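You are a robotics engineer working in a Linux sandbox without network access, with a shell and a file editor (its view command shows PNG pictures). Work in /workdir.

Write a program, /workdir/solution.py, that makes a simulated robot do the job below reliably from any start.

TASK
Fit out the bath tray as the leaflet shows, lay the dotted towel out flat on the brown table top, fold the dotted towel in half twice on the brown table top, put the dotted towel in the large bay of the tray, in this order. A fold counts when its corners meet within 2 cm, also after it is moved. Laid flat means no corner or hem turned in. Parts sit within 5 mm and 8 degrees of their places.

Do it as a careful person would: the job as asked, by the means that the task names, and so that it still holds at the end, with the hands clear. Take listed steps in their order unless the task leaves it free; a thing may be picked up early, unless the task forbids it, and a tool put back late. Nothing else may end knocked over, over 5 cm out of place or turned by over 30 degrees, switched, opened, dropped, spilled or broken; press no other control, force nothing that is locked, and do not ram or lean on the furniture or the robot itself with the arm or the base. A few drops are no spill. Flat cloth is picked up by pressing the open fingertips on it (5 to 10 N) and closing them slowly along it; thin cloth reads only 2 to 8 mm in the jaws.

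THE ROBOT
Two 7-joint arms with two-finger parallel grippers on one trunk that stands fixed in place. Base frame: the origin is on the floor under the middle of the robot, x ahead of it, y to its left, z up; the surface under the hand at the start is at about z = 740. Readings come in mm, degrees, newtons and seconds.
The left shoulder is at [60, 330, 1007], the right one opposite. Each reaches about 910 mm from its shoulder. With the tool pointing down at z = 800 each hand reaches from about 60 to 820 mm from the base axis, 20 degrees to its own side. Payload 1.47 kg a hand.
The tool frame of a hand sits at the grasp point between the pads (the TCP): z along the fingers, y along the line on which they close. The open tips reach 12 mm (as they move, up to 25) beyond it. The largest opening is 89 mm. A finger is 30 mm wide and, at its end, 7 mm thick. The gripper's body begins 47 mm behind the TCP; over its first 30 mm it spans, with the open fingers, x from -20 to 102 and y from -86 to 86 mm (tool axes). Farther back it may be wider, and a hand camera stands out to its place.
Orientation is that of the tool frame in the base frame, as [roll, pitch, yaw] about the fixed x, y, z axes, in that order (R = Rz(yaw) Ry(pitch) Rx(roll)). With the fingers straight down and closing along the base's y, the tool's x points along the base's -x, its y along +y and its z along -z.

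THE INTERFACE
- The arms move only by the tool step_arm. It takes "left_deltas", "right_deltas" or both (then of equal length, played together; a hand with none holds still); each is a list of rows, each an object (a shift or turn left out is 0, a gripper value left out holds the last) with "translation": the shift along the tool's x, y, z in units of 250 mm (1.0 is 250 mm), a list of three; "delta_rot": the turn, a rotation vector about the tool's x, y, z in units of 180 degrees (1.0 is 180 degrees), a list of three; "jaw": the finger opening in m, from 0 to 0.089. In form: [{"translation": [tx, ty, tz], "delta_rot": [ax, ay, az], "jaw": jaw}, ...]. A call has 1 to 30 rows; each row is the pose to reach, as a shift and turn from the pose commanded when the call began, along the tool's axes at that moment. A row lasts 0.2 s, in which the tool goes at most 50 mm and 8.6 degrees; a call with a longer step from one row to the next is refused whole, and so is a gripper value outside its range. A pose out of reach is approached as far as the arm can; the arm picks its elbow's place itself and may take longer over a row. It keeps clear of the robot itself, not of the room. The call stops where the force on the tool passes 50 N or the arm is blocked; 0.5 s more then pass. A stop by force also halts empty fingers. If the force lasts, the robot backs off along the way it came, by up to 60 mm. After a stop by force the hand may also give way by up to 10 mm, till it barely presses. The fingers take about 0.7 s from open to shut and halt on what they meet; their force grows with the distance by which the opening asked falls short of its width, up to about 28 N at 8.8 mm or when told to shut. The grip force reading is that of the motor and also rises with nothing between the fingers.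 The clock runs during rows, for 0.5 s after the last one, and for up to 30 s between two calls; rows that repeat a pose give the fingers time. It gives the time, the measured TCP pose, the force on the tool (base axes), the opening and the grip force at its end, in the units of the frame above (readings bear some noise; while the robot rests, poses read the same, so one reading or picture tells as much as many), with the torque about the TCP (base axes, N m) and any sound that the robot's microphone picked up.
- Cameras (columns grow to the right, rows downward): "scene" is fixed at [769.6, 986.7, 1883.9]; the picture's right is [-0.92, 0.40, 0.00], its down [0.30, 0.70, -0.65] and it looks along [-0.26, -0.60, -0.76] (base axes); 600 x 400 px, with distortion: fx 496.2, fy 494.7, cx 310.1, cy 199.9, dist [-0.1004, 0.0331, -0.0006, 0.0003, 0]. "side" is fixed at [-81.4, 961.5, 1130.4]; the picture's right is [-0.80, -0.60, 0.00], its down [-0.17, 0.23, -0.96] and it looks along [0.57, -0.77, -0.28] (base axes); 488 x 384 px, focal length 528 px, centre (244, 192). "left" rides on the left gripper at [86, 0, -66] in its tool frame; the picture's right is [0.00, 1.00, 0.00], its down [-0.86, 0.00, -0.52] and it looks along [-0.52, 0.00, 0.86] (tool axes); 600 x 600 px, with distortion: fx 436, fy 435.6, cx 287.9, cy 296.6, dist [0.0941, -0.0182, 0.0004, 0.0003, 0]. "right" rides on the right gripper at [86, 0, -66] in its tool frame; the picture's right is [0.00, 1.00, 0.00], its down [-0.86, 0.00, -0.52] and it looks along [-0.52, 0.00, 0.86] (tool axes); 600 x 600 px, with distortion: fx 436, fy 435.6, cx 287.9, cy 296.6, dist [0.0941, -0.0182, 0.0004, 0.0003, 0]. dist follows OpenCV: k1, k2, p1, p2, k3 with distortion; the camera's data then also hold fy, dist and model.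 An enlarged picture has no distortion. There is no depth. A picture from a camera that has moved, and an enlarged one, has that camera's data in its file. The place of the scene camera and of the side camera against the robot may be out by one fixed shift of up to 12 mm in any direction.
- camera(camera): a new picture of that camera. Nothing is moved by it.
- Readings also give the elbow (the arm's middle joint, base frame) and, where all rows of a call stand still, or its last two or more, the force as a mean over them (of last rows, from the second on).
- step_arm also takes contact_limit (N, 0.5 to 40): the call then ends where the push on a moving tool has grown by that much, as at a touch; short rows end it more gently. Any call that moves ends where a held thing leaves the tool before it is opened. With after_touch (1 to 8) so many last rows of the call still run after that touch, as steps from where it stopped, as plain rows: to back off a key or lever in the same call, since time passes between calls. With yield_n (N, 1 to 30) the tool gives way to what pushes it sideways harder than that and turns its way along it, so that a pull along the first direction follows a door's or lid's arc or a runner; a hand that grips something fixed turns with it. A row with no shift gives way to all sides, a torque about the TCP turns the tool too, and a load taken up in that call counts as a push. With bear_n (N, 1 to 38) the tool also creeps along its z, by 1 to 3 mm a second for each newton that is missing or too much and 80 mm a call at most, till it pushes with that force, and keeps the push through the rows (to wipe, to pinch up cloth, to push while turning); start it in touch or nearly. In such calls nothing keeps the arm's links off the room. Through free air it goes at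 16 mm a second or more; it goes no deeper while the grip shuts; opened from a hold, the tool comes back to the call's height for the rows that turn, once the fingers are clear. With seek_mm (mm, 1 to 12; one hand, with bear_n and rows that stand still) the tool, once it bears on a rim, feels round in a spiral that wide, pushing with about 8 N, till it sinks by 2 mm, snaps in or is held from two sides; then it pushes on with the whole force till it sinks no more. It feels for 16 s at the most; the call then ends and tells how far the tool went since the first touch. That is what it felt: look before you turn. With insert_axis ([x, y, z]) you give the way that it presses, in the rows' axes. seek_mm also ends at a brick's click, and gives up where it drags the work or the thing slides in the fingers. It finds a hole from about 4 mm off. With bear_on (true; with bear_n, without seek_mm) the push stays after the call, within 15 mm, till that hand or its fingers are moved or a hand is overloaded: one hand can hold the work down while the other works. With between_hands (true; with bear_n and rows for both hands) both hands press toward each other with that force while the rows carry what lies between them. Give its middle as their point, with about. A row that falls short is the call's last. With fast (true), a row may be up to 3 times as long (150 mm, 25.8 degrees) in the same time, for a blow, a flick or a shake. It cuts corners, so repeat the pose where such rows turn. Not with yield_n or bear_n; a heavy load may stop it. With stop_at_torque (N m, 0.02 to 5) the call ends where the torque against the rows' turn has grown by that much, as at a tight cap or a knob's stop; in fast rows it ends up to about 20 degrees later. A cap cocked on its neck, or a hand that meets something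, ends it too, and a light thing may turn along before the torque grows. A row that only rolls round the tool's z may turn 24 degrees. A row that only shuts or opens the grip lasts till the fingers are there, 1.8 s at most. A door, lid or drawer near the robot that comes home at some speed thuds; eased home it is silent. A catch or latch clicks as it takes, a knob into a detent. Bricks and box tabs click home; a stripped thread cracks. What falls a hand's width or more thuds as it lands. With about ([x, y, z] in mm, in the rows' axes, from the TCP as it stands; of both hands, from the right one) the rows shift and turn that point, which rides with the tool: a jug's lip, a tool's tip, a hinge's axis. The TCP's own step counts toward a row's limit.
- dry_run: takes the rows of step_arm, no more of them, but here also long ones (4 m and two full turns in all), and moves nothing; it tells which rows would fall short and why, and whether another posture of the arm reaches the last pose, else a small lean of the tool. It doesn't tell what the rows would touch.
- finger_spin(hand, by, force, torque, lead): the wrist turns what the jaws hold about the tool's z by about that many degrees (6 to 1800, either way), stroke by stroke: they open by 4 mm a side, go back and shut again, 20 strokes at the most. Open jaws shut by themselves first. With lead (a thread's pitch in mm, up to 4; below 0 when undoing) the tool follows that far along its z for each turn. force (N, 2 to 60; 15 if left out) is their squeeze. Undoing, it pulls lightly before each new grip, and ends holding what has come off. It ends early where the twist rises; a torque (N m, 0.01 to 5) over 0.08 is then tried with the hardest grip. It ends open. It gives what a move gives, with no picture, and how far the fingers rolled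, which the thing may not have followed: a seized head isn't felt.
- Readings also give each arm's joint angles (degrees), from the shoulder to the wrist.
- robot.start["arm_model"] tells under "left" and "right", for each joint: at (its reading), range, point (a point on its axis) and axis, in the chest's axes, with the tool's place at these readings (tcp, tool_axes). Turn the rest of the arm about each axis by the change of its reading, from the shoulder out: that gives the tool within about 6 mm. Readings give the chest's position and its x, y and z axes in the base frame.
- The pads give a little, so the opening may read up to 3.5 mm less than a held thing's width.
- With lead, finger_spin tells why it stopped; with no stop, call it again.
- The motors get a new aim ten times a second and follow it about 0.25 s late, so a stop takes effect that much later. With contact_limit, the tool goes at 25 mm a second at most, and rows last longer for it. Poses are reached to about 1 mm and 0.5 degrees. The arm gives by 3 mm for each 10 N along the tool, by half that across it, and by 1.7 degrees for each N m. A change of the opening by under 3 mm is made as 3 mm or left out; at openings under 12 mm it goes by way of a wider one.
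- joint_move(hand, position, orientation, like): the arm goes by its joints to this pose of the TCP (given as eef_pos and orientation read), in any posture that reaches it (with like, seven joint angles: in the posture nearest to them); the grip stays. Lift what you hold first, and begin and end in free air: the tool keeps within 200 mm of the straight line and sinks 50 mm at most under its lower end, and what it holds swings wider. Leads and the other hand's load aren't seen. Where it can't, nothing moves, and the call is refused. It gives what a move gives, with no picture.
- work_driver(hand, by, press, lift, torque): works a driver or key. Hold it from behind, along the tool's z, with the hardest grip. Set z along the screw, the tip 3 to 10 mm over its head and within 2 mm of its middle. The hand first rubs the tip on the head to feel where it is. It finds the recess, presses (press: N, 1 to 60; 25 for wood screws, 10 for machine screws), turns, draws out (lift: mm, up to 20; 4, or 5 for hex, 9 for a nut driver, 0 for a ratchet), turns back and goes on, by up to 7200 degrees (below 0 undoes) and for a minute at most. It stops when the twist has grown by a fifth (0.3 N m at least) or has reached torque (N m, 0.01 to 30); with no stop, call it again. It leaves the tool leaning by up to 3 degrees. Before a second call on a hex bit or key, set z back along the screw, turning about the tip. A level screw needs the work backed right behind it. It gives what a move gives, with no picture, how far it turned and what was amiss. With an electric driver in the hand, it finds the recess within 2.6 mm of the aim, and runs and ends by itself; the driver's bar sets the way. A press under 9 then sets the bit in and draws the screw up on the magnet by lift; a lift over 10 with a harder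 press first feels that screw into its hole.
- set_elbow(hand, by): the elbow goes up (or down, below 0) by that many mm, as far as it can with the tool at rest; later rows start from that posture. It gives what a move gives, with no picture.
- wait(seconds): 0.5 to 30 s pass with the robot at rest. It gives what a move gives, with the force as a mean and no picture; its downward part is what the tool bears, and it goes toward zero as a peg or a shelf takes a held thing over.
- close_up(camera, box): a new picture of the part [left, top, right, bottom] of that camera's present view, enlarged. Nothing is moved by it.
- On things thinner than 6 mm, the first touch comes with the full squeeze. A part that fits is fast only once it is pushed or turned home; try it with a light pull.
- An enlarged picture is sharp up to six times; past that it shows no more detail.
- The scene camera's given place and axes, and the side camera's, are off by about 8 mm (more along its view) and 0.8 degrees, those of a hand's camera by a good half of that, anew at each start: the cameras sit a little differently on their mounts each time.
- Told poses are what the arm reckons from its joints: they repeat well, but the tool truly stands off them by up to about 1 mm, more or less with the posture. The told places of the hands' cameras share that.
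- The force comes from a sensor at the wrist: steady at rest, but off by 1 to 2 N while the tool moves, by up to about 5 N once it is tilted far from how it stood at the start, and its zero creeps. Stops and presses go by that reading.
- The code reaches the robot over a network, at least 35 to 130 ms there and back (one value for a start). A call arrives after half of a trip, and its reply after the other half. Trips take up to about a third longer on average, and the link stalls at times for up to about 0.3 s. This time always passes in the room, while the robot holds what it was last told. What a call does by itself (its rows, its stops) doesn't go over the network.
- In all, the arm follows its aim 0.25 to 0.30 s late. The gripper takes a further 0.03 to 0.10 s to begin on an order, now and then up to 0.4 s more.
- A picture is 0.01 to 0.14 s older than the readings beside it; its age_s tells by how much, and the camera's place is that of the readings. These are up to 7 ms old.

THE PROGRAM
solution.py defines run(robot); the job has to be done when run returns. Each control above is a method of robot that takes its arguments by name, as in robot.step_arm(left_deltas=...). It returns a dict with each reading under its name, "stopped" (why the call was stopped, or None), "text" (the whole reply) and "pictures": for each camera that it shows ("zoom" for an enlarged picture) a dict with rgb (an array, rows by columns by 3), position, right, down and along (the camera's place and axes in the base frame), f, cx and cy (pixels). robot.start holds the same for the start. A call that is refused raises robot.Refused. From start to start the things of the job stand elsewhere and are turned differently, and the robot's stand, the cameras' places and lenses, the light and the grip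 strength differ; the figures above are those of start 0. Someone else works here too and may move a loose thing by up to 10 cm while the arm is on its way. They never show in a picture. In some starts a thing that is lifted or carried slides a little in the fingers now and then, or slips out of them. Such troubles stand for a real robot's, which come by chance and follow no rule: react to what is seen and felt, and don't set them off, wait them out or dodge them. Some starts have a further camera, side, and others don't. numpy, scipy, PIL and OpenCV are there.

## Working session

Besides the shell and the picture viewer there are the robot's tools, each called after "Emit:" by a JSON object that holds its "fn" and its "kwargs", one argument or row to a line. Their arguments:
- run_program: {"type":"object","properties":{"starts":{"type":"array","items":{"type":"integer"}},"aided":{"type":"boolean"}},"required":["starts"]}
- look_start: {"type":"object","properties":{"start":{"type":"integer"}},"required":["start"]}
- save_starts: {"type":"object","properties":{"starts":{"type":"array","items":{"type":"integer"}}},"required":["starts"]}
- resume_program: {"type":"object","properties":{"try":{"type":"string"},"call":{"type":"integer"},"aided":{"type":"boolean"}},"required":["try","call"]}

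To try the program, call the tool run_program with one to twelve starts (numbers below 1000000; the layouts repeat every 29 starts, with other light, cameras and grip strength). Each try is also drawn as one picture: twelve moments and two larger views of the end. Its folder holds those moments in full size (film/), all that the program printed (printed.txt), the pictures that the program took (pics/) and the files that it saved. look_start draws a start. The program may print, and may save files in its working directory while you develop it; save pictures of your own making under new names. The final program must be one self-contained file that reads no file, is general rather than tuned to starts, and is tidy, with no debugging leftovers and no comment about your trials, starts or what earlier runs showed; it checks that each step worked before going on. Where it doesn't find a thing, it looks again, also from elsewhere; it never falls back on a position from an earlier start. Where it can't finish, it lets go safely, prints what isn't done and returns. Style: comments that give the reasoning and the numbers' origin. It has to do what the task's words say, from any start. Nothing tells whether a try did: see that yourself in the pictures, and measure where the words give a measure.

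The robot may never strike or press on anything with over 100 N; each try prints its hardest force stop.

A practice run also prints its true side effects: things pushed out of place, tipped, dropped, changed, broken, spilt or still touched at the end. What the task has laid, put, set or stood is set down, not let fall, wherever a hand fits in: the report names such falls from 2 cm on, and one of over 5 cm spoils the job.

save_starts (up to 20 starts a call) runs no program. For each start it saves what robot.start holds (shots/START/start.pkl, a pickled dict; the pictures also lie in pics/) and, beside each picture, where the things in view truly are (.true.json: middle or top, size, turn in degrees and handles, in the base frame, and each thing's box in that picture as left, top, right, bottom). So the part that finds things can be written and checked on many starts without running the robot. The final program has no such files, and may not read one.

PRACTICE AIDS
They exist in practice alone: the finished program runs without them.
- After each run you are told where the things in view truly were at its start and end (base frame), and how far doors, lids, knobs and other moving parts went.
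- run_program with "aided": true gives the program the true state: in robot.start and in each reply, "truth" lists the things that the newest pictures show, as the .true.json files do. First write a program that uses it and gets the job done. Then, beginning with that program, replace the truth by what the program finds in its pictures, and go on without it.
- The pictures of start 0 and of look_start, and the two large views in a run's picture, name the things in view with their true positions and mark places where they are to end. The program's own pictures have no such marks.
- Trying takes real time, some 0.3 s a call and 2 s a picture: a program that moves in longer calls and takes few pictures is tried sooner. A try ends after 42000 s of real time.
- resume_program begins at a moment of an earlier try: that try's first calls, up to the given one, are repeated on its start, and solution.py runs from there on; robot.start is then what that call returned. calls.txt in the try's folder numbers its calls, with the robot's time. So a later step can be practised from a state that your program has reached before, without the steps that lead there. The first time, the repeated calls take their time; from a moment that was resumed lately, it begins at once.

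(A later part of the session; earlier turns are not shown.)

```bash
cd /workdir; cat src/i_fold.py
```

```text
# ---------------------------------------------------------------------------------------------
# Spreading, folding and stowing the towel
# ---------------------------------------------------------------------------------------------

# The ways of the folds. A row tells how far the jaws are from their last place and how high, at
# what angle the side hem then leaves them, and the share of the hand's lean toward the cloth.
# Any pull rolls the crease on for good, so the last rows follow the end of a sagging chain.
#
# In the first fold the towel is hung up and draped over the table's edge, its lower half is
# drawn out flat, and the hands come back over it.
DRAPE = np.array([(-60, 60, 30, 0.5), (-87, 190, 65, 0), (-97, 335, 90, 0), (-77, 255, 90, 0),
                  (103, 165, 110, 0), (208, 145, 115, 0), (150, 122, 95, 0), (95, 103, 75, 0),
                  (48, 75, 55, 0.3), (17, 38, 30, 0.7), (2, 9, 0, 1)])
# In the second, the strip is first turned square again; lifting its end then draws the other in.
ARC = np.array([(-182, 18, 10, 0.9), (-182, 140, 45, 0), (-182, 265, 80, 0), (-172, 175, 90, 0),
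                (-132, 148, 100, 0.3), (-70, 108, 115, 0), (-24, 48, 135, 0), (-9, 25, 160, -0.7),
                (-1, 9, 180, -1)])
INSET = 20              # from the table's edge to the hems that a fold lays down
LEAD = np.array([-4, 0, 0])     # stowing shifts the upper layers by 10; half is allowed for
TRAIL_ANGLES = (90, 100, 130, 165, 180)
HANDS = ('right', 'left')       # in the order of a frame's corners
INWARDS = toward([45, -45, 135, 225])

# Where the hands take a corner for the folds. Leaning along its own forearm would flip the right
# wrist over, and leaning straight back would bring the left one up against its shoulder.
NEAR_GRIPS = Tip(20 * LEFTWARD, AHEAD), Tip(-10 * LEFTWARD, INWARDS[1])
SIDE_GRIP = Tip(3 * AHEAD, LEFTWARD)


def trail(end, forward, drop, drag):
    """Points for the fingertips that lay down cloth which hangs `drop` below them.

    Its lower end lands while the hand is already moving on, so it trails and is not tucked under.
    """
    marks = ((drop + drag + 25, drop + 35), (0.8 * drop + 0.9 * drag, 0.8 * drop),
             (0.42 * drop + 0.6 * drag, 0.38 * drop), (30 + 0.2 * drag, 27), (0, 7))
    return [at_height(end - back * forward, TABLE + height) for back, height in marks]


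def corner_way(hand, heading, points, edges, pitches=0):
    """Poses through these points, from this heading on, with the tool's x along the edges.

    The fingers point as far down as they then can, but for their pitch toward the tool's y.
    """
    way = []
    for point, edge, (cos, sin) in zip(points, edges, toward(np.zeros(len(points)) + pitches)):
        down = unit(edge * edge[2] - UP)
        along = cos * down + sin * np.cross(down, edge)
        pose = pose_from(point, np.array([edge, np.cross(along, edge), along]).T, heading)
        heading = pose[3]
        way.append(tip_pose(hand, point, heading, pose[4:]))
    return way


def pad_edges(across, forward, angles, tilt=0.7):
    """How the pads' lower edge has to run for a held corner to stay smooth: at 45 to both hems.

    One hem goes `across` to the other hand; the other leaves at these angles from `forward`,
    downward at 90 and backward at 180. A shorter `forward` or a lesser tilt spares the wrist.
    """
    return unit([[*across - cos * forward, tilt * sin] for cos, sin in toward(angles)])


def held_way(grasp, across, forward, points, angles, leans):
    """Poses that carry a corner or the middle of a hem, leaning toward the cloth as it lay."""
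    slant = abs(grasp.tip.inward @ across) > 0.5
    edges = pad_edges(across, slant * forward, angles, slant * 0.7)
    edges *= np.sign(tool_axes(grasp.pose)[:2, 0] @ across)
    return corner_way(grasp.hand, grasp.pose[3], points, edges, -grasp.facing * leans)


def crease_pinch(corner):
    """At the strip's right end, just short of its crease, which stands up as a loop."""
    return Pinch('left', Tip(corner + (SHORT / 2 - 22) * AHEAD, LEFTWARD), 1, 2)


def top_nip(cloth, corner):
    """With both fingers on the cloth, a pinch takes the top layer alone."""
    return Tip(cloth.top_corner(corner) + 16 * corner.inward, corner.inward, free=0)


def by_hands(frame, wanted):
    """These corners of the frame, the near and then the far ones, each by the hand on its side."""
    for pair in sorted({k // 2 for k in wanted}):
        yield {HANDS[k % 2]: frame[k] for k in wanted if k // 2 == pair}


class Folder(ClothHands):
    """Each step looks first, does one thing, and gives the step that is to follow.

    The towel is laid out beside the tray with its long hems across. Both folds bring corners
    together at the table's near edge, where the hands can take them by their faces.
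    """

    def __init__(self, cell):
        super().__init__(cell)
        self.shunned = []       # places where pinching has led nowhere
        self.kept = []          # pinches that were kept from one laying down to the next
        self.touch_ups = []     # what has been tried since the towel was last laid or folded
        self.retry = None       # the step to go on with after a trouble
        self.refolds = 4        # how often a fold may still be undone for being askew
        self.by_hems = False    # whether the folded towel is taken by its hems, not by its crease
        self.corner = self.find_room()

    def tray_side(self):
        return self.cell.things[TRAY].skin[:, 1].max()

    def find_room(self):
        """Where the flat towel's far right corner had best be, for the hands to do both folds."""
        edge, points = self.cell.table_edge, self.cell.obstacles()
        tree = cKDTree(points[points[:, 2] < TABLE + 30, :2])

        def ease(y):
            right, left = map(Tip, grid([edge + INSET], (y, y + LONG)), INWARDS)
            grasps = [('right', right, NEAR_GRIPS[0], -1), ('left', left, NEAR_GRIPS[1], -1),
                      ('right', right, SIDE_GRIP, -1, 2)]
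            strain = crease_pinch(np.array([edge - 30, y])).strain
            return sum(self.grasp_for(*each).lean for each in grasps) - 3 * strain - y / 15

        def room(corner):
            towel = corner + grid(np.linspace(-SHORT, 0, 30), np.linspace(0, LONG, 30))
            return min(corner[0] - SHORT - edge, tree.query(towel)[0].min() / 2 - 10, INSET + 5)

        # It may come to lie 20 farther right than meant; the table ends 800 left of the tray.
        ys = self.tray_side() + np.arange(60, 360, 20)
        y = ys[1 + np.argmax(np.convolve([ease(y) for y in ys], (1, 1), 'valid'))]
        return max(grid(edge + SHORT + np.arange(0, 40, 3), [y]), key=room)

    # Spreading ---------------------------------------------------------------------------------

    def promise(self, pinch):
        tried = sum(norm(place - pinch.tip.place) < 55 for place in self.shunned)
        return pinch.tip.score - 0.4 * tried

    def merit(self, pair):
        """How much two pinches promise: most do two true corners with a long hem between them."""
        left, right = (self.cell.pose(pinch.hand) if pinch.hand in self.holds else pinch.pose
                       for pinch in pair)
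        line = (left - right)[:2]
        swing = wrap(angle_of(line) - 90)
        if norm(line) < 170 or abs(swing) > 120:
            return -np.inf
        merit = min(norm(line), 300) / 600 - abs(swing) / 900 - 0.8 * (norm(line) > LONG + 10)
        for pinch in pair:
            if pinch.hand not in self.holds:
                tip, to_other = pinch.tip, -SIDE[pinch.hand] * unit(line)
                merit += self.promise(pinch)
                if tip.hems is not None:
                    merit += (tip.hems @ to_other > 0.85) @ [0.5, -0.3]
                # Turning to the hang should not wind the cloth round.
                twist = wrap(angle_of(tip.inward) - angle_of(to_other))
                merit -= abs(pinch.pose[3] - 180 * SIDE[pinch.hand] - swing - twist) / 600
        return merit

    def choose(self, tips):
        """Pinches for the empty hands; a single one if no two hands can take it at once."""
        options = {}
        for hand in SIDE:
            pinches = (Pinch(hand, tip, facing) for tip in tips for facing in (1, -1))
            options[hand] = ([self.holds[hand]] if hand in self.holds
                             else list(filter(self.can_pinch, pinches)))
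        best = max(itertools.product(*options.values()), key=self.merit, default=None)
        if best and self.merit(best) > -1:
            # The near one first: it can then lean out from under the other's forearm.
            return sorted((pinch for pinch in best if pinch.hand not in self.holds),
                          key=lambda pinch: pinch.pose[0])
        singles = options['left'] + options['right']
        if self.holds or not singles:
            raise Trouble('the towel offers no place to take it by')
        return [max(singles, key=self.promise)]

    def stretch(self):
        """Hang the towel between the hands and part them till it is taut; gives the span."""
        cell = self.cell
        poses = {hand: cell.pose(hand) for hand in SIDE}
        left, right = (fingertips(pose) for pose in poses.values())
        apart, swing = norm((left - right)[:2]), wrap(angle_of(left - right) - 90)
        span = min(apart - 10, 330)
        start, top = (left + right) / 2, at_height(self.corner + [-260, LONG / 2], TABLE + 330)
        ways = {hand: [] for hand in SIDE}
        for share, rise in ((0, 0.25), (0.25, 0.65), (0.5, 0.9), (0.75, 1), (1, 1)):
            middle = start + (top - start) * [share, share, rise]
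            half = toward(90 + (1 - share) * swing) * (apart + rise * (span - apart)) / 2
            for hand, pose in poses.items():
                heading = pose[3] + share * (180 * SIDE[hand] - pose[3])
                ways[hand].append(tip_pose(hand, middle + [*SIDE[hand] * half, 0], heading))
        self.carry(kept_apart(ways), 45)
        cell.glide({hand: shifted(way[-1], [0, SIDE[hand] * (440 - span) / 2, 0])
                    for hand, way in ways.items()}, step=5, contact_limit=2.5)
        return norm(fingertips(cell.pose('left')) - fingertips(cell.pose('right')))

    def lay(self, span, drop, drag, facings=None):
        """Go from the hang down and ahead to where the far hem is to lie."""
        def ways(hand, shift):
            side = SIDE[hand]
            end = self.corner + shift + [-0.7 * BITE, 0.7 * BITE + span * (side > 0)]
            # Dragging draws the near hem out; the hands keep 180 from the robot's middle.
            points = trail(end, AHEAD, drop, min(drag, end[0] - drop - 205))
            for swing, lean in itertools.product((1, 0.6), (0, 12, 24)):    # away from the leaflet
                edges = np.eye(3)[[0] * len(points)]
                if facings:
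                    edges = facings[hand] * pad_edges(-side * LEFTWARD, swing * AHEAD, TRAIL_ANGLES)
                way = corner_way(hand, 180 * side, points, edges)
                way[2:] = [tip_pose(hand, point, pose[3], pose[4:] + lean * AHEAD)
                           for point, pose in zip(points[2:], way[2:])]
                if self.is_clear(hand, way, 14):
                    yield way

        shifts = ([0, 0], [-8, 10], [10, -10], [-16, 25], [30, 0], [-30, 45], [-45, 70])
        plans = ({hand: next(ways(hand, shift), None) for hand in SIDE} for shift in shifts)
        self.carry(self.first_clear(plan for plan in plans if all(plan.values())), 35)

    def lay_open(self, span):
        """Lay it by a diagonal or a short hem, so that its other two corners lie open.

        By a diagonal, the half that hung toward the robot ends on top. The hand whose long hem
        runs along that half keeps its hold, and the other is to take that hem's far end.
        """
        keeper, drop = 'right', LONG - 25
        if span > LONG - 50:
            keeper, drop = min(HANDS, key=lambda hand: self.holds[hand].long_side), 245
        self.lay(span - 10, drop, min(self.corner[0] - self.cell.table_edge - drop - 50, 30))
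        pinch, freed = self.holds[keeper], [OTHER[keeper]]
        if pinch.tip.hems is None and span < 430 or self.kept.count(pinch) == 2:
            freed.append(keeper)
        self.kept.append(pinch)
        self.shunned = [self.cell.place(freed[0])[:2]]
        for hand in freed:
            self.let_go(hand, SIDE[hand] * LEFTWARD)

    def draw_out(self, hand):
        """Lift the towel with one hand, and lay it down at its full length along the table."""
        cell = self.cell
        if self.holds.pop(OTHER[hand], None):
            cell.grip(OPEN, OTHER[hand])
        cell.park(OTHER[hand])
        pose, outward = cell.pose(hand), SIDE[hand] * LEFTWARD
        roll = np.clip(wrist_roll(hand, pose), -150, 150)

        def with_roll(point):
            heading = angle_of(point - shoulder(hand)) + SIDE[hand] * (180 + roll)
            return tip_pose(hand, point, heading)

        end = np.array([self.corner[0] - 190, self.tray_side() + 330]) + 235 * outward
        ways = self.first_clear({hand: list(map(with_roll, trail(end, outward, 390, drag)))}
                                for drag in (20, -50, -110))
        cell.travel(hand, with_roll(at_height(fingertips(pose), TABLE + 430)))
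        self.carry(ways, 45)
        self.centre = end - 210 * outward
        self.let_go(hand, outward)

    def put_down(self):
        """Leave the towel to the hand that more surely has a corner."""
        self.draw_out(max(self.holds, key=lambda hand: self.holds[hand].tip.score))

    def pick_up(self):
        """The heap's two points that lie farthest apart are the ends of a diagonal."""
        pairs = itertools.combinations(self.overview().tips(), 2)
        ends = max(pairs, key=lambda pair: norm(pair[0].place - pair[1].place)
                   + 100 * sum(min(tip.score, 0.3) for tip in pair))
        pinches = self.choose(ends)
        if len(pinches) == 2:
            self.take(*pinches)
            return self.shake_out()
        if len(self.touch_ups) == 2:
            return self.spread
        # Its far end is too close to the leaflet, and is swung round the near one by 30 degrees.
        self.touch_ups.append('swing')
        far = max(ends, key=lambda tip: tip.place[0])
        hand = 'left' if far.place[1] > -65 else 'right'
        self.slide({hand: far}, {hand: [(-45, 130)]}, TABLE + 4 * LAYER, 45)
        return self.pick_up

    def spread(self, corners=()):
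        """Take the towel by two points, or by these near corners, and lay it down anew."""
        tips = [Tip(corner.bite(max(corner.missing - 3, 0)), corner.inward) for corner in corners]
        grasps = self.near_grasps(tips) if tips else ()
        if grasps and all(grasp.lean for grasp in grasps):
            self.take_by_faces(tips, grasps)
        else:
            pinches = self.choose(tips or self.overview().tips())
            self.shunned += [pinch.tip.place for pinch in pinches]
< truncated lines 285-333 >
...se:
            return self.fold(frame[:2])
        return self.smooth

    # Folding -----------------------------------------------------------------------------------

    def unrolled(self, frame, depth):
        """An overhanging hem droops and so seems short; the far side tells where it ends."""
        for near, far in zip(frame[:2], frame[2:]):
            if near.place[0] < self.cell.table_edge - 8:
                near.place[0] = min(near.place[0], far.place[0] - depth + 3)
                near.missing -= 6
        return frame

    def may_refold(self):
        self.refolds -= 1
        return self.refolds >= 0

    def gap(self, cloth, corner, excess):
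        """About how far apart the layers' corners are; over the table's edge there is no telling.

        A short top layer shows as such; a long one adds half of its excess to the folded towel.
        """
        gap = max(norm(cloth.top_corner(corner) - corner.place) + 3, corner.missing + 4, 2 * excess)
        return gap * (corner.place[0] > self.cell.table_edge)

    def near_grasps(self, corners):
        """For the flat towel's near corners; sliding them out also squares them with the edge."""
        right, left = (corner.place for corner in corners)
        middle, grasps = max((right + left)[1] / 2, self.corner[1] + LONG / 2 - 20), []
        for hand, corner, inward, grip in zip(HANDS, corners, INWARDS, NEAR_GRIPS):
            place = np.array([corner.place[0], middle + SIDE[hand] * norm(left - right) / 2])
            scoop = self.grasp_for(hand, Tip(place, inward), grip, -1)
            near = scoop.lean and norm(scoop.corner.place - corner.place) < 130
            grasps.append(scoop if near else self.fitting(hand, corner, -1, 1))
        return grasps

    def clear_way(self, hand, ways):
        return self.first_clear({hand: way} for way in ways)[hand]

    def stray(self, hand, mate):
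        """Look how far from its expected place the corner below this hand has come to lie."""
        return np.array([*Cloth(self.cell.look(hand), mate.place, 130).stray(mate), 0])

    def fold(self, corners):
        """Take the near corners, turn the far half under, and lay them on that half's corners."""
        places = grid([self.cell.table_edge + INSET], self.corner[1] + np.array([1, LONG - 1]))
        mates = dict(zip(HANDS, map(Tip, places, INWARDS)))
        ahead, height, angles, shares = DRAPE.T

        def ways(grasp):
            # The rows are for jaws 16 from the hem; a deeper bite shrinks them about the crease.
            x, y = mates[grasp.hand].place + [SHORT / 2, grasp.jaws[1]]
            scale = (SHORT / 2 - grasp.jaws[0]) / (SHORT / 2 - 16)
            x = x + scale * (ahead + 16 - SHORT / 2)
            # The hands keep 185 from the robot's middle, and if need be lean off the leaflet.
            points = np.c_[np.maximum(x, 185), y + 0 * x, TABLE + LAYER + scale * height]
            for away, lean in itertools.product((0, 15, 30), (45, 30, 15, 0)):
                leans = np.maximum(lean * shares, away * (ahead > 100))
                yield held_way(grasp, -SIDE[grasp.hand] * LEFTWARD, AHEAD, points,
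                               np.minimum(angles, 115 - away), leans)

        self.take_by_faces(corners, self.near_grasps(corners))
        if self.holds['right'].lean and self.cell.opening('right') > 2.6:
            self.holds['right'].jaws -= 8 * AHEAD       # the hem has curled under in the jaws
        way = {hand: self.clear_way(hand, ways(self.holds[hand])) for hand in HANDS}
        self.carry({hand: poses[:-3] for hand, poses in way.items()})
        self.centre = places.mean(0) + SHORT / 4 * AHEAD
        strays = {hand: self.stray(hand, mate) for hand, mate in mates.items()}
        self.carry({hand: [shifted(pose, strays[hand]) for pose in poses[-3:]]
                    for hand, poses in way.items()}, 20)
        self.retry, self.touch_ups = self.fold_again, []
        self.withdraw({hand: -grasp.tip.inward for hand, grasp in self.holds.items()})
        return self.fold_again

    def fold_again(self):
        """Fold the strip's right end over: its corners in one hand, its crease in the other."""
        cell, top = self.cell, TABLE + 2 * LAYER
        cloth = self.overview(440, top)
        frame = self.unrolled(cloth.frame(), SHORT / 2)
        if misfit(frame, SHORT / 2, LONG) > 30:
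            return self.unfold
        gaps = [self.gap(cloth, frame[k], sides(frame)[k] - SHORT / 2) for k in (0, 1)]
        curled = [k for k in (0, 1) if gaps[k] > 13 and self.touch_ups.count(k) < 1 + (gaps[k] > 19)]
        if curled:
            self.touch_ups += curled
            self.iron(next(by_hands(frame, curled)), top)
            return self.fold_again
        if max(gaps) > 19 and self.may_refold():
            return self.unfold
        corner = Tip(frame[0].place, INWARDS[0])
        grasp = self.grasp_for('right', corner, SIDE_GRIP, -1, 2)
        self.take_by_faces([corner], [grasp], top)
        if cell.opening('right') < 2.15 and self.may_refold():      # two layers read 2.3 to 3
            self.take(*self.choose([top_nip(cloth, frame[1])]))
            return self.shake_out()
        self.take(crease_pinch(self.holds['right'].tip.place - SIDE_GRIP.place))
        right, left = (self.holds[hand] for hand in HANDS)
        # The other end is drawn in as far as the tray allows, for the right hand has to get there.
        mate = Tip(np.array([cell.table_edge + INSET + 20, max(85, self.tray_side() + 235)]),
                   INWARDS[1])
        aside, height, angles, shares = ARC.T
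        points = mate.place + SIDE_GRIP.place + np.outer(aside - right.jaws[1], LEFTWARD)
        points[:2, 1] += np.array([1, 0.5]) * (right.tip.bite(right.bite)[1] - 8 - points[0, 1])
        points = at_height(points, top + height)
        # The pinch has gathered some 8 mm of the hem between the hands, and holds it farther in.
        beside = points + np.c_[left.tip.place[0] - right.tip.place[0] - 8 + 0 * aside,
                                (left.jaws - right.jaws)[1] * toward(angles) * [1, -1]]
        rights = self.clear_way('right', (held_way(
            right, AHEAD, LEFTWARD, points, angles, lean * shares) for lean in (45, 35, 25, 15, 0)))
        leans = np.interp(angles, (90, 135), (0, -30))
        lefts = held_way(left, AHEAD, LEFTWARD, beside, angles, leans)
        # Leaning, the right wrist would meet the left forearm; so it waits till the left is done.
        ways = self.first_clear([{'right': [*rights[:-2], shifted(rights[-3], [8, 0, 0])],
                                  'left': [*lefts[:-2], lefts[-1]]}])
        self.carry({hand: way[:-3] for hand, way in ways.items()})
        self.centre = mate.place + [SHORT / 4, -LONG / 4]
        self.by_hems = False
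        stray = self.stray('right', mate) + LEAD
        self.carry({hand: [shifted(pose, stray) for pose in way[-3:]]
                    for hand, way in ways.items()}, 20)
        self.retry = self.stow
        self.withdraw({'left': LEFTWARD})
        cell.park('left')
        self.carry({'right': [shifted(pose, stray) for pose in rights[-2:]]}, 20)
        self.withdraw({'right': LEFTWARD})
        return self.stow

    def unfold(self):
        """A pinch with both fingers on the cloth takes the top layer alone; the rest falls open.

        A strip is so taken by both ends of its upper hem, which may lay it flat at once.
        """
        cloth = self.overview(440)
        frame = cloth.frame()
        if misfit(frame, SHORT / 2, LONG) < 30:
            self.take(*self.choose([top_nip(cloth, corner) for corner in frame[:2]]))
            return self.shake_out()
        frame.sort(key=lambda corner: norm(cloth.top_corner(corner) - corner.place))
        pinches = [Pinch('right', Tip(corner.bite(depth), corner.inward, free=0), facing, 2)
                   for depth in (30, 60) for corner in frame for facing in (-1, 1)]
        self.take(next(filter(self.can_pinch, pinches), pinches[0]))
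        return self.shake_out()

    # Stowing -----------------------------------------------------------------------------------

    def swivel(self, middle, angle, top):
        """Press the open fingertips on the folded towel and turn it from this angle to along x."""
        cell = self.cell
        cell.park('left')
        goal = np.maximum(middle, (cell.table_edge + 125, self.tray_side() + 155))
        start, end = (np.array([*place, top + tip_length(70), heading, 0, 0])
                      for place, heading in ((middle, angle - 90), (goal, -90)))
        cell.travel('right', shifted(start, 70 * UP), 70)
        # What is felt higher up than four layers is a pleat, and is pressed flat.
        press = (min(self.touch('right', start, 70, 25)[2] - start[2], 0) - 2.5) * UP
        start, end = shifted(start, press), shifted(end, press)
        moved = shifted(start, (end - start)[:3])
        self.first_clear([{'right': [start, moved, end]}], 70)
        cell.move({'right': [start, start, moved, end, end, shifted(end, 20 * UP)]}, step=9)
        cell.move({'right': shifted(end, 100 * UP)})
        self.centre = goal

    def stow(self):
        """Turn the second fold's crease to the table's edge, take it there, and lay it in the bay.

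        Held by the middle of that stiff edge the towel hangs flat, and as it is trailed in over
        the tray's near wall, its corners come last and cannot be tucked under. The hand turns
        right round on the way: with the same side up, the bends in taking and laying cancel out,
        while they would otherwise stagger the layers by 4 mm each.
        """
        cell, top = self.cell, TABLE + 4 * LAYER
        cloth = self.overview(340, top)
        frame = cloth.frame()
        crosswise = misfit(frame, SHORT / 2, LONG / 2) < 30
        if crosswise:
            if self.gap(cloth, frame[1], sides(frame)[2] - LONG / 2) > 21 and self.may_refold():
                return self.unfold
        elif misfit(self.unrolled(frame, LONG / 2), LONG / 2, SHORT / 2) > 30:
            return self.unfold
        places = np.array([corner.place for corner in frame])
        angle = angle_of(((-1, 1, -1, 1) if crosswise else (-1, -1, 1, 1)) @ places)
        if abs(angle) > 10:
            self.swivel(places.mean(0), angle - 180 * (crosswise and self.by_hems), top)
            return self.stow
        corner = Tip(np.array([places[:2, 0].min(), places[1, 1]]), INWARDS[1])
        crease = Tip((places[0] - places[1]) * LEFTWARD / 2, toward(angle))
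        cell.view_tray()
        grasp, tray = self.grasp_for('right', corner, crease, -1, 2), cell.things[TRAY]
        floor = tray.world(BAY_FLOOR)
        lift = [tip_pose('right', at_height(grasp.tip.bite(ahead), TABLE + height), grasp.pose[3],
                         share * grasp.lean * crease.inward)
                for ahead, height, share in ((55, 60, 0.5), (100, 150, 0), (150, 305, 0))]

        def way_in(lean):
            """A pause for it to hang still, then down outside of the wall and round its rim.

            A sharp bend at the jaws would stay, so a hand that cannot lean lets go higher up.
            """
            marks = (*[(-170, 300, 0)] * 6, (-170, 200, 0), (-85, 170, 0), (-10, 115, 0.3),
                     (40, 68, 0.7), (99 - grasp.jaws[0], 46 - 0.6 * lean, 1))
            way = [tip_pose('right', floor + tray.axes @ [ahead, 0, height], wrap(tray.yaw) - 270,
                            -share * lean * tray.axes[:2, 0]) for ahead, height, share in marks]
            return {'right': [*way, backed_off(way[-1], 70)]}

        way = self.first_clear(map(way_in, (35, 25, 15, 0)), 26)['right']
        self.take_by_faces([corner], [grasp], top)
        if grasp.lean and cell.opening('right') > 8.5 and not self.by_hems:
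            # The crease has bunched up, and its inner layers would slide out of the outer one.
            self.by_hems = True
            self.withdraw({'right': -AHEAD})
            self.swivel(grasp.tip.bite(LONG / 4), -90, top)
            return self.stow
        self.carry({'right': lift + way[:-1]})
        self.centre, self.retry, self.touch_ups, self.holds = floor[:2], self.inspect, [], {}
        cell.grip(26, 'right')
        cell.move({'right': way[-1]}, step=12)
        return self.inspect

    def inspect(self):
        """The folded towel has to lie whole within the bay."""
        tray = self.cell.things[TRAY]
        floor = tray.world(BAY_FLOOR)
        top = floor[2] + 4 * LAYER
        cloth = self.overview(400, top)
        frame = cloth.frame()
        side = int(self.by_hems)    # the corners are now at the near right, or else the far left
        gap = self.gap(cloth, frame[3 * side], sides(frame)[side] - LONG / 2 - 3)
        if misfit(frame, LONG / 2, SHORT / 2) > 30 or gap > 23 and self.may_refold():
            return self.unfold
        beyond = abs(tray.local(at_height(cloth.outline, top)) - BAY_FLOOR)[:, :2] - BAY_SIZE / 2
        if beyond.max() < 4:
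            return None
        self.slide({'right': Tip(self.centre - 34 * AHEAD, AHEAD)},
                   {'right': [floor[:2] - self.centre]}, top)
        return self.inspect

    def recover(self):
        """Let go of what lies on the table, lay down what still hangs, and draw back."""
        cell = self.cell
        self.holds = {hand: pinch for hand, pinch in self.holds.items() if self.has_cloth(hand)}
        with contextlib.suppress(*TROUBLES):
            for hand in SIDE:
                if cell.place(hand)[2] < TABLE + 80:
                    self.holds.pop(hand, None)
                    cell.grip(max(cell.opening(hand), 30), hand)
                    back = backed_off(cell.pose(hand), 50)
                    cell.glide({hand: [back, lifted_to(back, TABLE + 150)]})
            if self.holds:
                self.put_down()
            for hand in SIDE:
                cell.park(hand)
        if not self.holds:
            with contextlib.suppress(Trouble):
                cell.straighten()

    def run(self):
        """Go from step to step; if one keeps leading nowhere, shake the towel out and begin anew.

        Tells if the towel is stowed. One pass takes some 15 steps, so there is room for five.
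        """
        step, repeats = self.pick_up, 0
        self.recover()
        for _ in range(75):
            self.retry = step
            try:
                following = step()
            except TROUBLES as trouble:
                print(f'Trying again: {trouble}.')
                following, repeats = self.retry, repeats + 3
                self.recover()
            if following is None:
                return True
            repeats = repeats + (step != self.smooth) if following == step else 0
            if repeats >= 10:
                following, repeats = self.spread if step == self.unfold else self.unfold, 0
            step = following
        self.recover()
        return False
```

```bash
cd /workdir; sed -n 283,336p src/i_fold.py
```

```text
            pinches = self.choose(tips or self.overview().tips())
            self.shunned += [pinch.tip.place for pinch in pinches]
            self.take(*pinches)
        return self.shake_out()

    def shake_out(self):
        """Hang up what the hands have, and lay it down; their span tells which points it is."""
        cell = self.cell
        self.shunned, self.touch_ups = [], []
        self.centre = self.corner + [-SHORT / 2, LONG / 2]
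        facings = {hand: pinch.long_side or np.sign(
            cell.axes(hand)[:, 0] @ (cell.place(OTHER[hand]) - cell.place(hand)))
            for hand, pinch in self.holds.items()}
        span = self.stretch() if len(self.holds) == 2 else 0
        # Between the jaws a short hem spans about 270, a long one 360 and a diagonal 440.
        if 320 < span < 400:
            self.lay(span - 1, SHORT - 0.7 * BITE, 100, facings)
            # If it does not lie flat now, one of these two was no true corner.
            self.shunned = [cell.place(hand)[:2] for hand in SIDE] * 3
            for hand, side in SIDE.items():
                self.let_go(hand, unit(AHEAD + side * LEFTWARD))
            return self.smooth
        if span > 235:
            self.lay_open(span)
        else:
            self.put_down()
        return self.spread

    def smooth(self):
        """See to the corners and pull out wrinkles; fold the towel once it lies flat."""
        cloth, done = self.overview(), self.touch_ups
        frame = self.unrolled(cloth.frame(), SHORT)
        turned_in = [k for k in range(4) if frame[k].missing > 7.5]
        slacks = [SHORT, SHORT, LONG, LONG] - sides(frame)
        if slacks.max() > 50 or cloth.area < 0.88 * LONG * SHORT:
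            return self.unfold if misfit(frame, SHORT / 2, LONG) < 30 else self.spread
        if turned_in and all(done.count(k) < 2 for k in turned_in):
            done += turned_in
            for corners in by_hands(frame, turned_in):
                self.iron(corners, depth=np.clip(40 + 2 * max(
                    corner.missing for corner in corners.values()), 55, 95))
        elif turned_in or slacks[:2].max() > 18 or cloth.area < 0.95 * LONG * SHORT:
            # What strokes don't bring out is tucked under; taken by its near hem, it turns over.
            return self.spread(frame[:2])
        elif slacks[2:].max() > 10 and done.count('tug') < 3:
            done.append('tug')
            right, left = frame[:2] if slacks[2] > slacks[3] else frame[2:]
            # 10 mm past taut and back, so that the cloth does not snap back.
            pulls = np.outer(slacks[2:].max() + [10, 3], unit(left.place - right.place)) / 2
            self.slide({'right': right, 'left': left}, {'right': -pulls, 'left': pulls})
        else:
            return self.fold(frame[:2])
        return self.smooth
```

```bash
cd /workdir; cat src/h_towel.py
```

```text
# ---------------------------------------------------------------------------------------------
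# Handling cloth
# ---------------------------------------------------------------------------------------------

LAYER = 1.9             # the cloth's thickness, as the fingertips feel it
BITE = 36.0             # how far in from a corner the inner finger comes down
SKEWS = (0, 10, -10, 20, -20)
AHEAD, LEFTWARD = np.eye(2)
SHUTTING = np.r_[np.linspace(OPEN, 0, 14), 0, 0]    # openings, one a row, that shut the jaws slowly

# Ways to get a finger under cloth: the hand's lean, by how much a hem overhangs the table, and
# how deep the finger goes. The lesser ones are for a table close to the robot.
SCOOPS = ((45, 38, 41), (35, 30, 30), (25, 23, 20))


def fingertips(pose):
    """The middle of the shut fingers' ends (30 by 14), at the height of their lowest edge."""
    axes = tool_axes(pose)
    return pose[:3] + axes[:, 2] * tip_length(0) - UP * (abs(axes[2, :2]) @ [15, 7])


def tip_pose(hand, point, heading, lean=(0, 0), kept=np.zeros(2)):
    """The pose with the shut fingertips at this point, turned and leant as the arm needs it.

    Its lean in the direction `kept` is not lessened for that.
    """
    pose = off_the_stops(hand, np.array([*point, heading, *lean], float))
    outward = unit(pose[:2] - shoulder(hand)[:2])
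    for _ in range(40):
        pose[:3] += point - fingertips(pose)
        spare = spare_reach(hand, pose)
        if 7 < spare < 500:
            break
        change = outward * np.sign(100 - spare)
        pose[4:] += unit(change - min(change @ kept, 0) * kept)
    return pose


def pad_end(pose, opening, side):
    """The lower edge of the pad that stands to this side."""
    axes = tool_axes(pose)
    return pose[:3] + axes @ [0, np.sign(axes[:2, 1] @ side) * opening / 2, tip_length(opening)]


def with_pad_at(point, attitude, opening, side):
    """The pose with this heading and lean that has that edge at the point."""
    pose = np.array([*point, *attitude], float)
    return shifted(pose, point - pad_end(pose, opening, side))


def lean_apart(poses, hands):
    """Lean these hands to their own sides, about their fingertips, till the arms are clear."""
    poses = dict(poses)
    for hand in list(hands) * 14:
        pose = poses[hand]
        if -SIDE[hand] * pose[5] > 34 or not arms_meet(poses):
            break
        poses[hand] = tip_pose(hand, fingertips(pose), pose[3], pose[4:] - [0, 3 * SIDE[hand]])
    return poses


def kept_apart(ways):
    """The same ways, with the hands leaning apart wherever two come close."""
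    if len(ways) == 1:
        return ways
    stages = [lean_apart(zip(ways, poses), SIDE) for poses in zip(*ways.values())]
    return {hand: [stage[hand] for stage in stages] for hand in ways}


class Pinch:
    """A hand's way to take cloth, with the jaws closing along the tip's inward way.

    The inner finger comes down `bite` in from the edge and stays, while the outer one sweeps
    the edge up to it. `facing` is the side to which the hand's camera looks.
    """

    lean = 0

    def __init__(self, hand, tip, facing, layers=1):
        self.hand, self.tip, self.facing, self.layers = hand, tip, facing, layers
        self.bite = BITE + 8 * (layers - 1)     # the outer layers have farther to go round
        self.opening, self.jaws = self.bite + 10, self.bite * tip.inward
        shut, wide = at_height([tip.bite(self.bite), tip.bite(self.bite / 2 - 5)], TABLE)
        heading = in_range(hand, [*wide, angle_of(tip.inward) + 90 * facing, 0, 0])[3]
        self.hover = tip_pose(hand, wide + 140 * UP, heading)
        self.inward, lean = toward(self.hover[3] - 90 * facing), 0
        for point, opening in ((shut, 0), (wide, self.opening)):
            straddle = self.straddle(layers * LAYER - 1, opening)
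            lean = tip_pose(hand, point, heading, lean + straddle, self.inward)[4:] - straddle
        self.pose = tip_pose(hand, wide, heading, lean, self.inward)
        self.strain = norm(self.pose[4:])
        # Lifting straight up would drag the towel along.
        self.lifted = tip_pose(hand, shut + [*12 * self.inward, 24], heading)
        # On which side of the jaws, along the tool's x, a true corner's long hem comes out.
        self.long_side = 0 if tip.hems is None else -np.sign(toward(self.pose[3]) @ tip.hems[0])

    def straddle(self, step, opening):
        """The lean that has the outer finger on the table and the inner one a step higher."""
        return np.degrees(step / (max(opening, 0.3 * self.opening) + 7)) * self.inward


class Scoop:
    """A hand's way to take cloth by its faces, where it hangs over the table's edge.

    The hand leans inward. Its lower finger goes down past the hem, in under it and up, and
    stays there while the upper one shuts. Unlike a pinch, this puts no lasting bend in the cloth
    and cannot miss a layer. The grip is a tip on a hem, with its place given from the corner.
    """

    long_side = 0

    def __init__(self, hand, corner, grip, facing, layers, edge, lean, depth):
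        self.hand, self.corner, self.facing, self.lean = hand, corner, facing, lean
        self.rest = grip, facing, layers, edge, lean, depth
        self.tip, inward = grip.moved(corner.place), grip.inward
        tip, sideways = self.tip, grip.is_sideways
        # The pad, 30 wide, keeps 5 from the table. Its face must not push the hem away, and a
        # side hem droops by 17 across it.
        room = min(edge - 5 - 15 * abs(inward[1]) - tip.place[0], 6 + 8 * layers)
        under = min(np.inf if sideways else room / inward[0],
                    (depth - 17 * sideways) * np.tan(np.radians(lean)) - 3)
        self.bite = under + 3.5
        # Where the jaws leave the cloth, from the corner; shutting on a hem draws it in a little.
        self.jaws = grip.bite(self.bite + 4 * layers * (abs(inward).max() > 0.9))
        heading = in_range(hand, [*tip.place, TABLE, angle_of(inward) + 90 * facing, 0, 0])[3]
        marks = [(-8, 70, OPEN), (-8, -0.4 * depth, OPEN), (under, -depth, OPEN), (under, 0, OPEN)]
        marks += [(self.bite, 5, opening) for opening in (OPEN, *SHUTTING[:-1])]
        poses = [with_pad_at(at_height(tip.bite(along), TABLE + height), [heading, *lean * inward],
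                             opening, -inward) for along, height, opening in marks]
        self.way, self.shutting, self.pose = poses[:5], poses[4:], poses[-1]
        # From there a side hem is neither behind a finger nor out of the picture.
        self.hover = shifted(poses[0], sideways * np.array([55, -45, 0]))

    def at(self, corner):
        return Scoop(self.hand, corner, *self.rest)


class ClothHands:
    """Looks at the towel, takes it, carries it and lets go of it."""

    def __init__(self, cell):
        self.cell = cell
        self.centre = None      # about where the towel is
        self.holds = {}         # by hand: the pinch with which it has the towel

    # Looking -----------------------------------------------------------------------------------

    def find(self):
        cell = self.cell
        for lookouts in (LOOKOUTS, MORE_LOOKOUTS):
            if len(cell.heap) == 0:
                cell.note_heap([view for hand in SIDE for view in cell.scan(hand, lookouts)])
        if len(cell.heap) == 0:
            raise Trouble('the towel was not found')
        self.centre, cell.heap = np.median(cell.heap, 0)[:2], np.empty((0, 3))

    def overview(self, height=520, top=TABLE + LAYER):
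        """See the whole towel from above, with a hand that holds nothing."""
        cell = self.cell
        if self.centre is None:
            self.find()
        far_right = self.centre[1] < max(-180, cell.things[TRAY].centre[1] + 143)
        hand = 'right' if 'left' in self.holds or far_right and not self.holds else 'left'
        if OTHER[hand] not in self.holds:
            cell.park(OTHER[hand])
        for _ in range(3):
            # Aimed short of the middle, as the fingers fill the picture's lowest third.
            point = at_height(self.centre - 0.22 * height * AHEAD, TABLE)
            view = cell.look_at(hand, point, height, 180, 10)
            cloth = Cloth(view, self.centre, 330, top + 1, cell.hand_parts(OTHER[hand]))
            if cloth.area < 5000:
                self.centre = None
                raise Trouble('the towel is no longer where it was')
            last, self.centre = self.centre, cloth.box().mean(0)
            if self.holds or not cloth.cut.any() or norm(self.centre - last) < 15:
                break
        return cloth

    def look_closely(self, grasp):
        """Go over the place with open jaws and look again."""
        cell, hand = self.cell, grasp.hand
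        self.make_room(hand, grasp.pose, grasp.hover)
        cell.travel(hand, grasp.hover, OPEN)
        return Cloth(cell.look(hand), grasp.tip.bite(20), 110, covers=cell.hand_parts(OTHER[hand]))

    def aim(self, pinch, leeway):
        """The pinch as a close look has it; a single corner or a side hem is measured anew."""
        hand, tip, cloth = pinch.hand, pinch.tip, self.look_closely(pinch)
        if pinch.layers > 1 and tip.is_sideways:
            nearest = max(tip.place[0] - 55, self.cell.table_edge + 25)
            return self.fitting(hand, cloth.onto_side(tip, nearest), pinch.facing, 2)
        for seen in cloth.tips() if pinch.layers == 1 and tip.free else ():
            shift = norm(seen.place - tip.place)
            if shift < leeway and seen.inward @ tip.inward > 0.6:
                aimed = Pinch(hand, seen, pinch.facing)
                better = seen.hems is not None or tip.hems is None or shift > 10
                return aimed if better and self.can_pinch(aimed) else pinch
        if not cloth.is_at(tip.bite(pinch.bite)):
            raise Trouble('the towel has moved')
        return pinch

    # Taking and letting go ---------------------------------------------------------------------

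    def is_clear(self, hand, way, opening):
        points = self.cell.obstacles()
        return (all(reachable(hand, pose) for pose in way)
                and all(clearance(pose, opening, points) > 2 for pose in way[::-1]))

    def first_clear(self, plans, opening=10):
        for ways in map(kept_apart, plans):
            if all(self.is_clear(hand, way, opening) for hand, way in ways.items()):
                return ways
        raise Trouble('there is no room to lay the towel')

    def can_pinch(self, pinch, margin=0):
        """Leant by more than 10 degrees, a pad's far end stands 5 mm off the cloth."""
        opening = pinch.opening + 2 * (pinch.layers - 1 + margin)
        return (pinch.strain + margin < 10.5 and pinch.pose[0] > self.cell.table_edge
                and self.is_clear(pinch.hand, [pinch.hover, pinch.pose], opening))

    def fitting(self, hand, tip, facing, layers, margin=0):
        """The pinch at this tip, a little askew if there is no room for it otherwise."""
        tips = [Tip(tip.place, toward(angle_of(tip.inward) + skew)) for skew in SKEWS]
        pinches = [Pinch(hand, each, facing, layers) for each in tips]
        return next((pinch for pinch in pinches if self.can_pinch(pinch, margin)), pinches[0])

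    def make_room(self, hand, *way):
        """Get the other hand out of the way of these poses: it parks, or leans if it has cloth."""
        cell, other = self.cell, OTHER[hand]
        for pose in way:
            poses = {hand: pose, other: cell.pose(other)}
            if other in self.holds and arms_meet(poses):
                leant = lean_apart(poses, [other])[other]
                cell.move(self.first_clear({other: [shifted(leant, rise * UP)]}
                                           for rise in (0, 20, 40)))
            elif other not in self.holds and arms_meet(poses, 35):
                cell.park(other)

    def touch(self, hand, pose, opening, height):
        """Feel down toward a pose from that far above; gives it as it is at the first touch."""
        cell = self.cell
        cell.move({hand: shifted(pose, height * UP)}, opening=opening)
        cell.glide({hand: shifted(pose, -5 * UP)}, step=4, contact_limit=3)
        return lifted_to(pose, cell.place(hand)[2] + 0.3 * max(cell.force(hand)[2], 0))

    def close_on(self, pinch):
        """Press the open fingertips down, shut them slowly and lift what they have."""
        cell, hand, widest = self.cell, pinch.hand, pinch.opening
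        self.make_room(hand, pinch.pose, pinch.lifted)
        pose = self.touch(hand, pinch.pose, widest, 20 if pinch.tip.score > 0.6 else 45)
        anchor = pad_end(pose, widest, pinch.inward)
        gap = np.clip(pad_end(pose, widest, -pinch.inward)[2] - TABLE - 1, 0, 9) * pinch.tip.free

        def standing(opening):
            leant = pose + [0, 0, 0, 0, *pinch.straddle(gap, opening)]
            return shifted(leant, anchor - pad_end(leant, opening, pinch.inward))

        if gap > LAYER:
            anchor = pad_end(self.touch(hand, standing(widest), widest, 6), widest, pinch.inward)
        openings = np.r_[widest, np.linspace(widest, 0, int(widest / 6) + 2), 0, 0]
        # Arm and pads give 0.45 mm a newton, so 3.5 mm past the first touch press with 8 N. The
        # fingers are a row late, and a row that moved them alone would wait for them.
        path = [shifted(standing(opening), (0.4 * (row % 2) - 3.7) * UP)
                for row, opening in enumerate([widest, *openings[:-1]])]
        cell.play({hand: path}, openings)
        cell.glide({hand: pinch.lifted}, step=15)
        if self.has_cloth(hand):
            self.holds[hand] = pinch

    def has_cloth(self, hand):
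        return 0.7 < self.cell.opening(hand) < 22

    def take(self, *pinches):
        """Pinch with one hand after the other; one that misses looks and tries again."""
        if not all(map(self.can_pinch, pinches)):
            raise Trouble('the hands cannot take the towel where it lies')
        for pinch in pinches:
            for leeway in (25, 50, 50):
                if pinch.hand not in self.holds:
                    self.close_on(self.aim(pinch, leeway))
            if pinch.hand not in self.holds:
                raise Trouble(f'the {pinch.hand} hand does not get hold of the towel')

    def grasp_for(self, hand, corner, grip, facing, layers=1):
        """The best scoop that has room once the corner is slid out, else a pinch where it lies."""
        edge, points = self.cell.table_edge, np.vstack([self.cell.obstacles(), PLATE])
        for lean, overhang, depth in SCOOPS:
            # Staggered layers need a deeper bite, but from 30 on a hem may droop straight down.
            # A finger that comes from the side needs 25 of room.
            overhang = 28 if grip.is_sideways else min(overhang, 21 + 3 * layers)
            scoop = Scoop(hand, corner.moved([edge - overhang - corner.place[0], 0]), grip, facing,
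                          layers, edge, lean, depth)
            wrist = scoop.pose[0] - 247 * tool_axes(scoop.pose)[0, 2]
            if scoop.bite > 9 and wrist > shoulder(hand)[0] + 10 and all(
                    reachable(hand, pose) and clearance(pose, OPEN, points, floor=False) > 2
                    for pose in (scoop.hover, *scoop.way)):
                return scoop
        return self.fitting(hand, grip.moved(corner.place), facing, layers)

    def take_by_faces(self, corners, grasps, top=TABLE + LAYER):
        """Slide these corners out to where their scoops want them and take them; pinch the rest."""
        cell, edge = self.cell, self.cell.table_edge
        presses, shifts, scoops = {}, {}, {}
        for corner, grasp in zip(corners, grasps):
            if grasp.lean:
                # The fingers press 17 from the table's edge at the least; the cloth lags by 3.
                # Slid by one end, a strip turns, and its corner goes a tenth farther than they do.
                shift = (grasp.corner.place - corner.place) * (1 - 0.1 * grasp.tip.is_sideways)
                press = edge + 17 - min(shift[0], 0), grasp.tip.bite(40)[1] - shift[1]
                presses[grasp.hand] = Tip(np.array(press), grasp.tip.inward)
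                shifts[grasp.hand], scoops[grasp.hand] = [shift + 3 * unit(shift)], grasp
        if scoops:
            if norm(list(shifts.values())).max() > 8:
                self.slide(presses, shifts, top, 0)
            for hand, scoop in scoops.items():
                scoops[hand] = scoop.at(self.look_closely(scoop).onto_side(scoop.corner, edge + 5))
            cell.move({hand: scoop.way[:3] for hand, scoop in scoops.items()}, step=14)
            cell.move({hand: scoop.way[3:] for hand, scoop in scoops.items()}, step=8)
            cell.play({hand: each.shutting for hand, each in scoops.items()}, SHUTTING)
            self.holds.update(scoops)
            if not all(map(self.has_cloth, scoops)):
                raise Trouble('the towel was not caught at the edge of the table')
        self.take(*(grasp for grasp in grasps if not grasp.lean))

    def carry(self, ways, step=30):
        self.cell.move(ways, slack=30, step=step)
        if not all(map(self.has_cloth, self.holds)):
            raise Trouble('the towel slipped out')

    def let_go(self, hand, outward):
        """Open, and lay the end that stood in the jaws over outward, as the cloth keeps a bend.

        The inner finger stays at first, then swings round the bend so as not to drag, and pats
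        the end down.
        """
        cell, pose = self.cell, self.cell.pose(hand)
        root = at_height(fingertips(pose), TABLE)
        openings = np.array([10, 20, 30, 30])
        marks = [(0, 7), *zip(openings / 2, [8] * 4), (15, 18), (29, 18), (37, 10), (39, 0)]
        points = [root + [*out * outward, rise] for out, rise in marks]
        # Close to the leaflet the hand leans away from it, and at worst leaves the swing out.
        ways = ([tip_pose(hand, point, pose[3], (lean, 0)) for point in points[:count]]
                for count in (9, 6) for lean in (0, 10, 20, 30))
        way = next((way for way in ways if self.is_clear(hand, way, 30)), [pose] * 5)
        self.make_room(hand, way[0])
        if norm(pose - way[0]) > 4:
            cell.glide({hand: way[0]})
        cell.play({hand: way[1:5]}, openings)
        self.holds.pop(hand, None)
        if way[6:]:
            cell.glide({hand: way[5:]}, step=6, contact_limit=5)
        clear = tip_pose(hand, fingertips(backed_off(way[3], 100)), pose[3], way[3][4:])
        cell.move({hand: [backed_off(cell.pose(hand), 40), clear]})

    def withdraw(self, outwards):
        """Open, and draw these hands' outer fingers out level from under the cloth."""
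        cell, anchors = self.cell, {}
        for hand, outward in outwards.items():
            anchors[hand] = pad_end(cell.pose(hand), 0, outward)
            self.holds.pop(hand, None)

        def path(hand, marks):
            return [with_pad_at(anchors[hand] + [*out * outwards[hand], 0], cell.pose(hand)[3:],
                                opening, outwards[hand]) for opening, out in marks]

        # The poses allow for the fingers being a row late.
        marks = ((0, 0), (12, 0), (12, 0), (24, 0), (24, 0), (24, 0), (24, 0),
                 (24, 8), (34, 16), (44, 24), (44, 32), (44, 32))
        openings = [opening for opening, _ in (*marks[1:], marks[-1])]
        cell.play({hand: path(hand, marks) for hand in outwards}, openings)
        cell.glide({hand: [tip_pose(hand, anchors[hand] + [*30 * outward, rise], cell.pose(hand)[3],
                                    cell.pose(hand)[4:]) for rise in (30, 110)]
                    for hand, outward in outwards.items()}, step=25)

    # Smoothing ---------------------------------------------------------------------------------

    def iron(self, edges, top=TABLE + LAYER, depth=55):
        """Flatten what is curled or turned over at these hands' edges, whose top is that high.

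        It is a pinch played backward: the inner finger holds the cloth down `depth` in, while
        the outer one skims outward, rising a little to lift a hook over, and pats the very edge.
        """
        cell = self.cell
        ahead = np.r_[depth - 20, depth - 20, np.linspace(depth - 20, 2, int(depth / 8)), 2, 2, 2]
        openings = depth - 7 - ahead        # the finger's end is 7 thick
        heights = np.interp(ahead, (2, 11, 23, 40), (2, 5, 3.5, 3))
        heights[-2:] = -4

        def way(hand, edge, facing, tilt):
            pin = at_height(edge.bite(depth), top - 2.5)
            heading = in_range(hand, [*pin, angle_of(edge.inward) + 90 * facing, 0, 0])[3]
            upright = tip_pose(hand, at_height(edge.bite(depth / 2), top), heading,
                               tilt * toward(heading))
            poses = []
            for opening, height in zip(np.r_[openings[0], openings[:-1]], np.r_[3, heights[:-1]]):
                lean = min((height + 1) / (opening + 7), 0.14)
                pose = upright.copy()
                pose[4:] -= (np.degrees(lean) + upright[4:] @ edge.inward) * edge.inward
                lift = 7 * max(lean, 0) + 15 * abs(tool_axes(pose)[2, 0])
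                poses.append(shifted(pose, pin + lift * UP - pad_end(pose, opening, edge.inward)))
            return [shifted(poses[0], 7 * UP), *poses, shifted(poses[-1], 15 * UP)]

        ways = {}
        for skew, (hand, edge) in itertools.product(SKEWS, edges.items()):
            if hand in ways:
                continue
            edge = Tip(edge.place, toward(angle_of(edge.inward) + skew))
            options = [way(hand, edge, facing, tilt) for tilt in (0, 8, -8) for facing in (1, -1)]
            heading = cell.pose(hand)[3]
            for each in sorted(options, key=lambda way: 20 * norm(way[-1][4:])
                               + abs(way[0][3] - heading)):
                if self.is_clear(hand, [each[0], each[-2]], depth - 9):
                    ways.setdefault(hand, each)
        together = len(ways) == 2 and not arms_meet({hand: way[0] for hand, way in ways.items()})
        for group in [ways] if together else [{hand: ways[hand]} for hand in ways]:
            for hand, poses in group.items():
                self.make_room(hand, poses[0])
                cell.travel(hand, shifted(poses[0], 45 * UP), openings[0])
            cell.move({hand: poses[0] for hand, poses in group.items()}, step=25)
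            cell.play(group, np.r_[openings[0], openings, openings[-1]])
            cell.move({hand: shifted(poses[-1], 80 * UP) for hand, poses in group.items()})

    def point_at(self, hand, corner, top, depth):
        """Bring the shut fingers over the cloth inside a corner; gives the pose that is on it."""
        cell, point = self.cell, at_height(corner.bite(depth), top)
        for spin, lean in itertools.product((90, 135, 45, 0), (0, 12, 24)):
            headings = [in_range(hand, [*point, heading, 0, 0])[3]
                        for heading in angle_of(corner.inward) + spin + np.array([0, 180])]
            for heading in sorted(headings, key=lambda heading: abs(heading - cell.pose(hand)[3])):
                pose = tip_pose(hand, point, heading, -lean * corner.inward)
                if self.is_clear(hand, [pose], 25):
                    self.make_room(hand, pose, shifted(pose, 100 * UP))
                    cell.travel(hand, shifted(pose, 60 * UP), 0)
                    return pose
        raise Trouble(f'the {hand} hand cannot get at a corner')

    def slide(self, corners, shifts, top=TABLE + LAYER, depth=34):
        """Press these hands' fingertips on inside corners, and take the cloth through shifts."""
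        cell, ways = self.cell, {}
        for hand, corner in corners.items():
            pose = self.touch(hand, self.point_at(hand, corner, top - 2, depth), 0, 18)
            marks = np.repeat([(0, 0), *shifts[hand]], 2, 0)    # 2 mm past the touch are 4 N
            ways[hand] = [tip_pose(hand, fingertips(pose) + [*shift, -2], pose[3], pose[4:])
                          for shift in marks]
            ways[hand].append(shifted(ways[hand][-1], 16 * UP))
        cell.move(ways, step=9)
        cell.move({hand: shifted(way[-1], 75 * UP) for hand, way in ways.items()})
```

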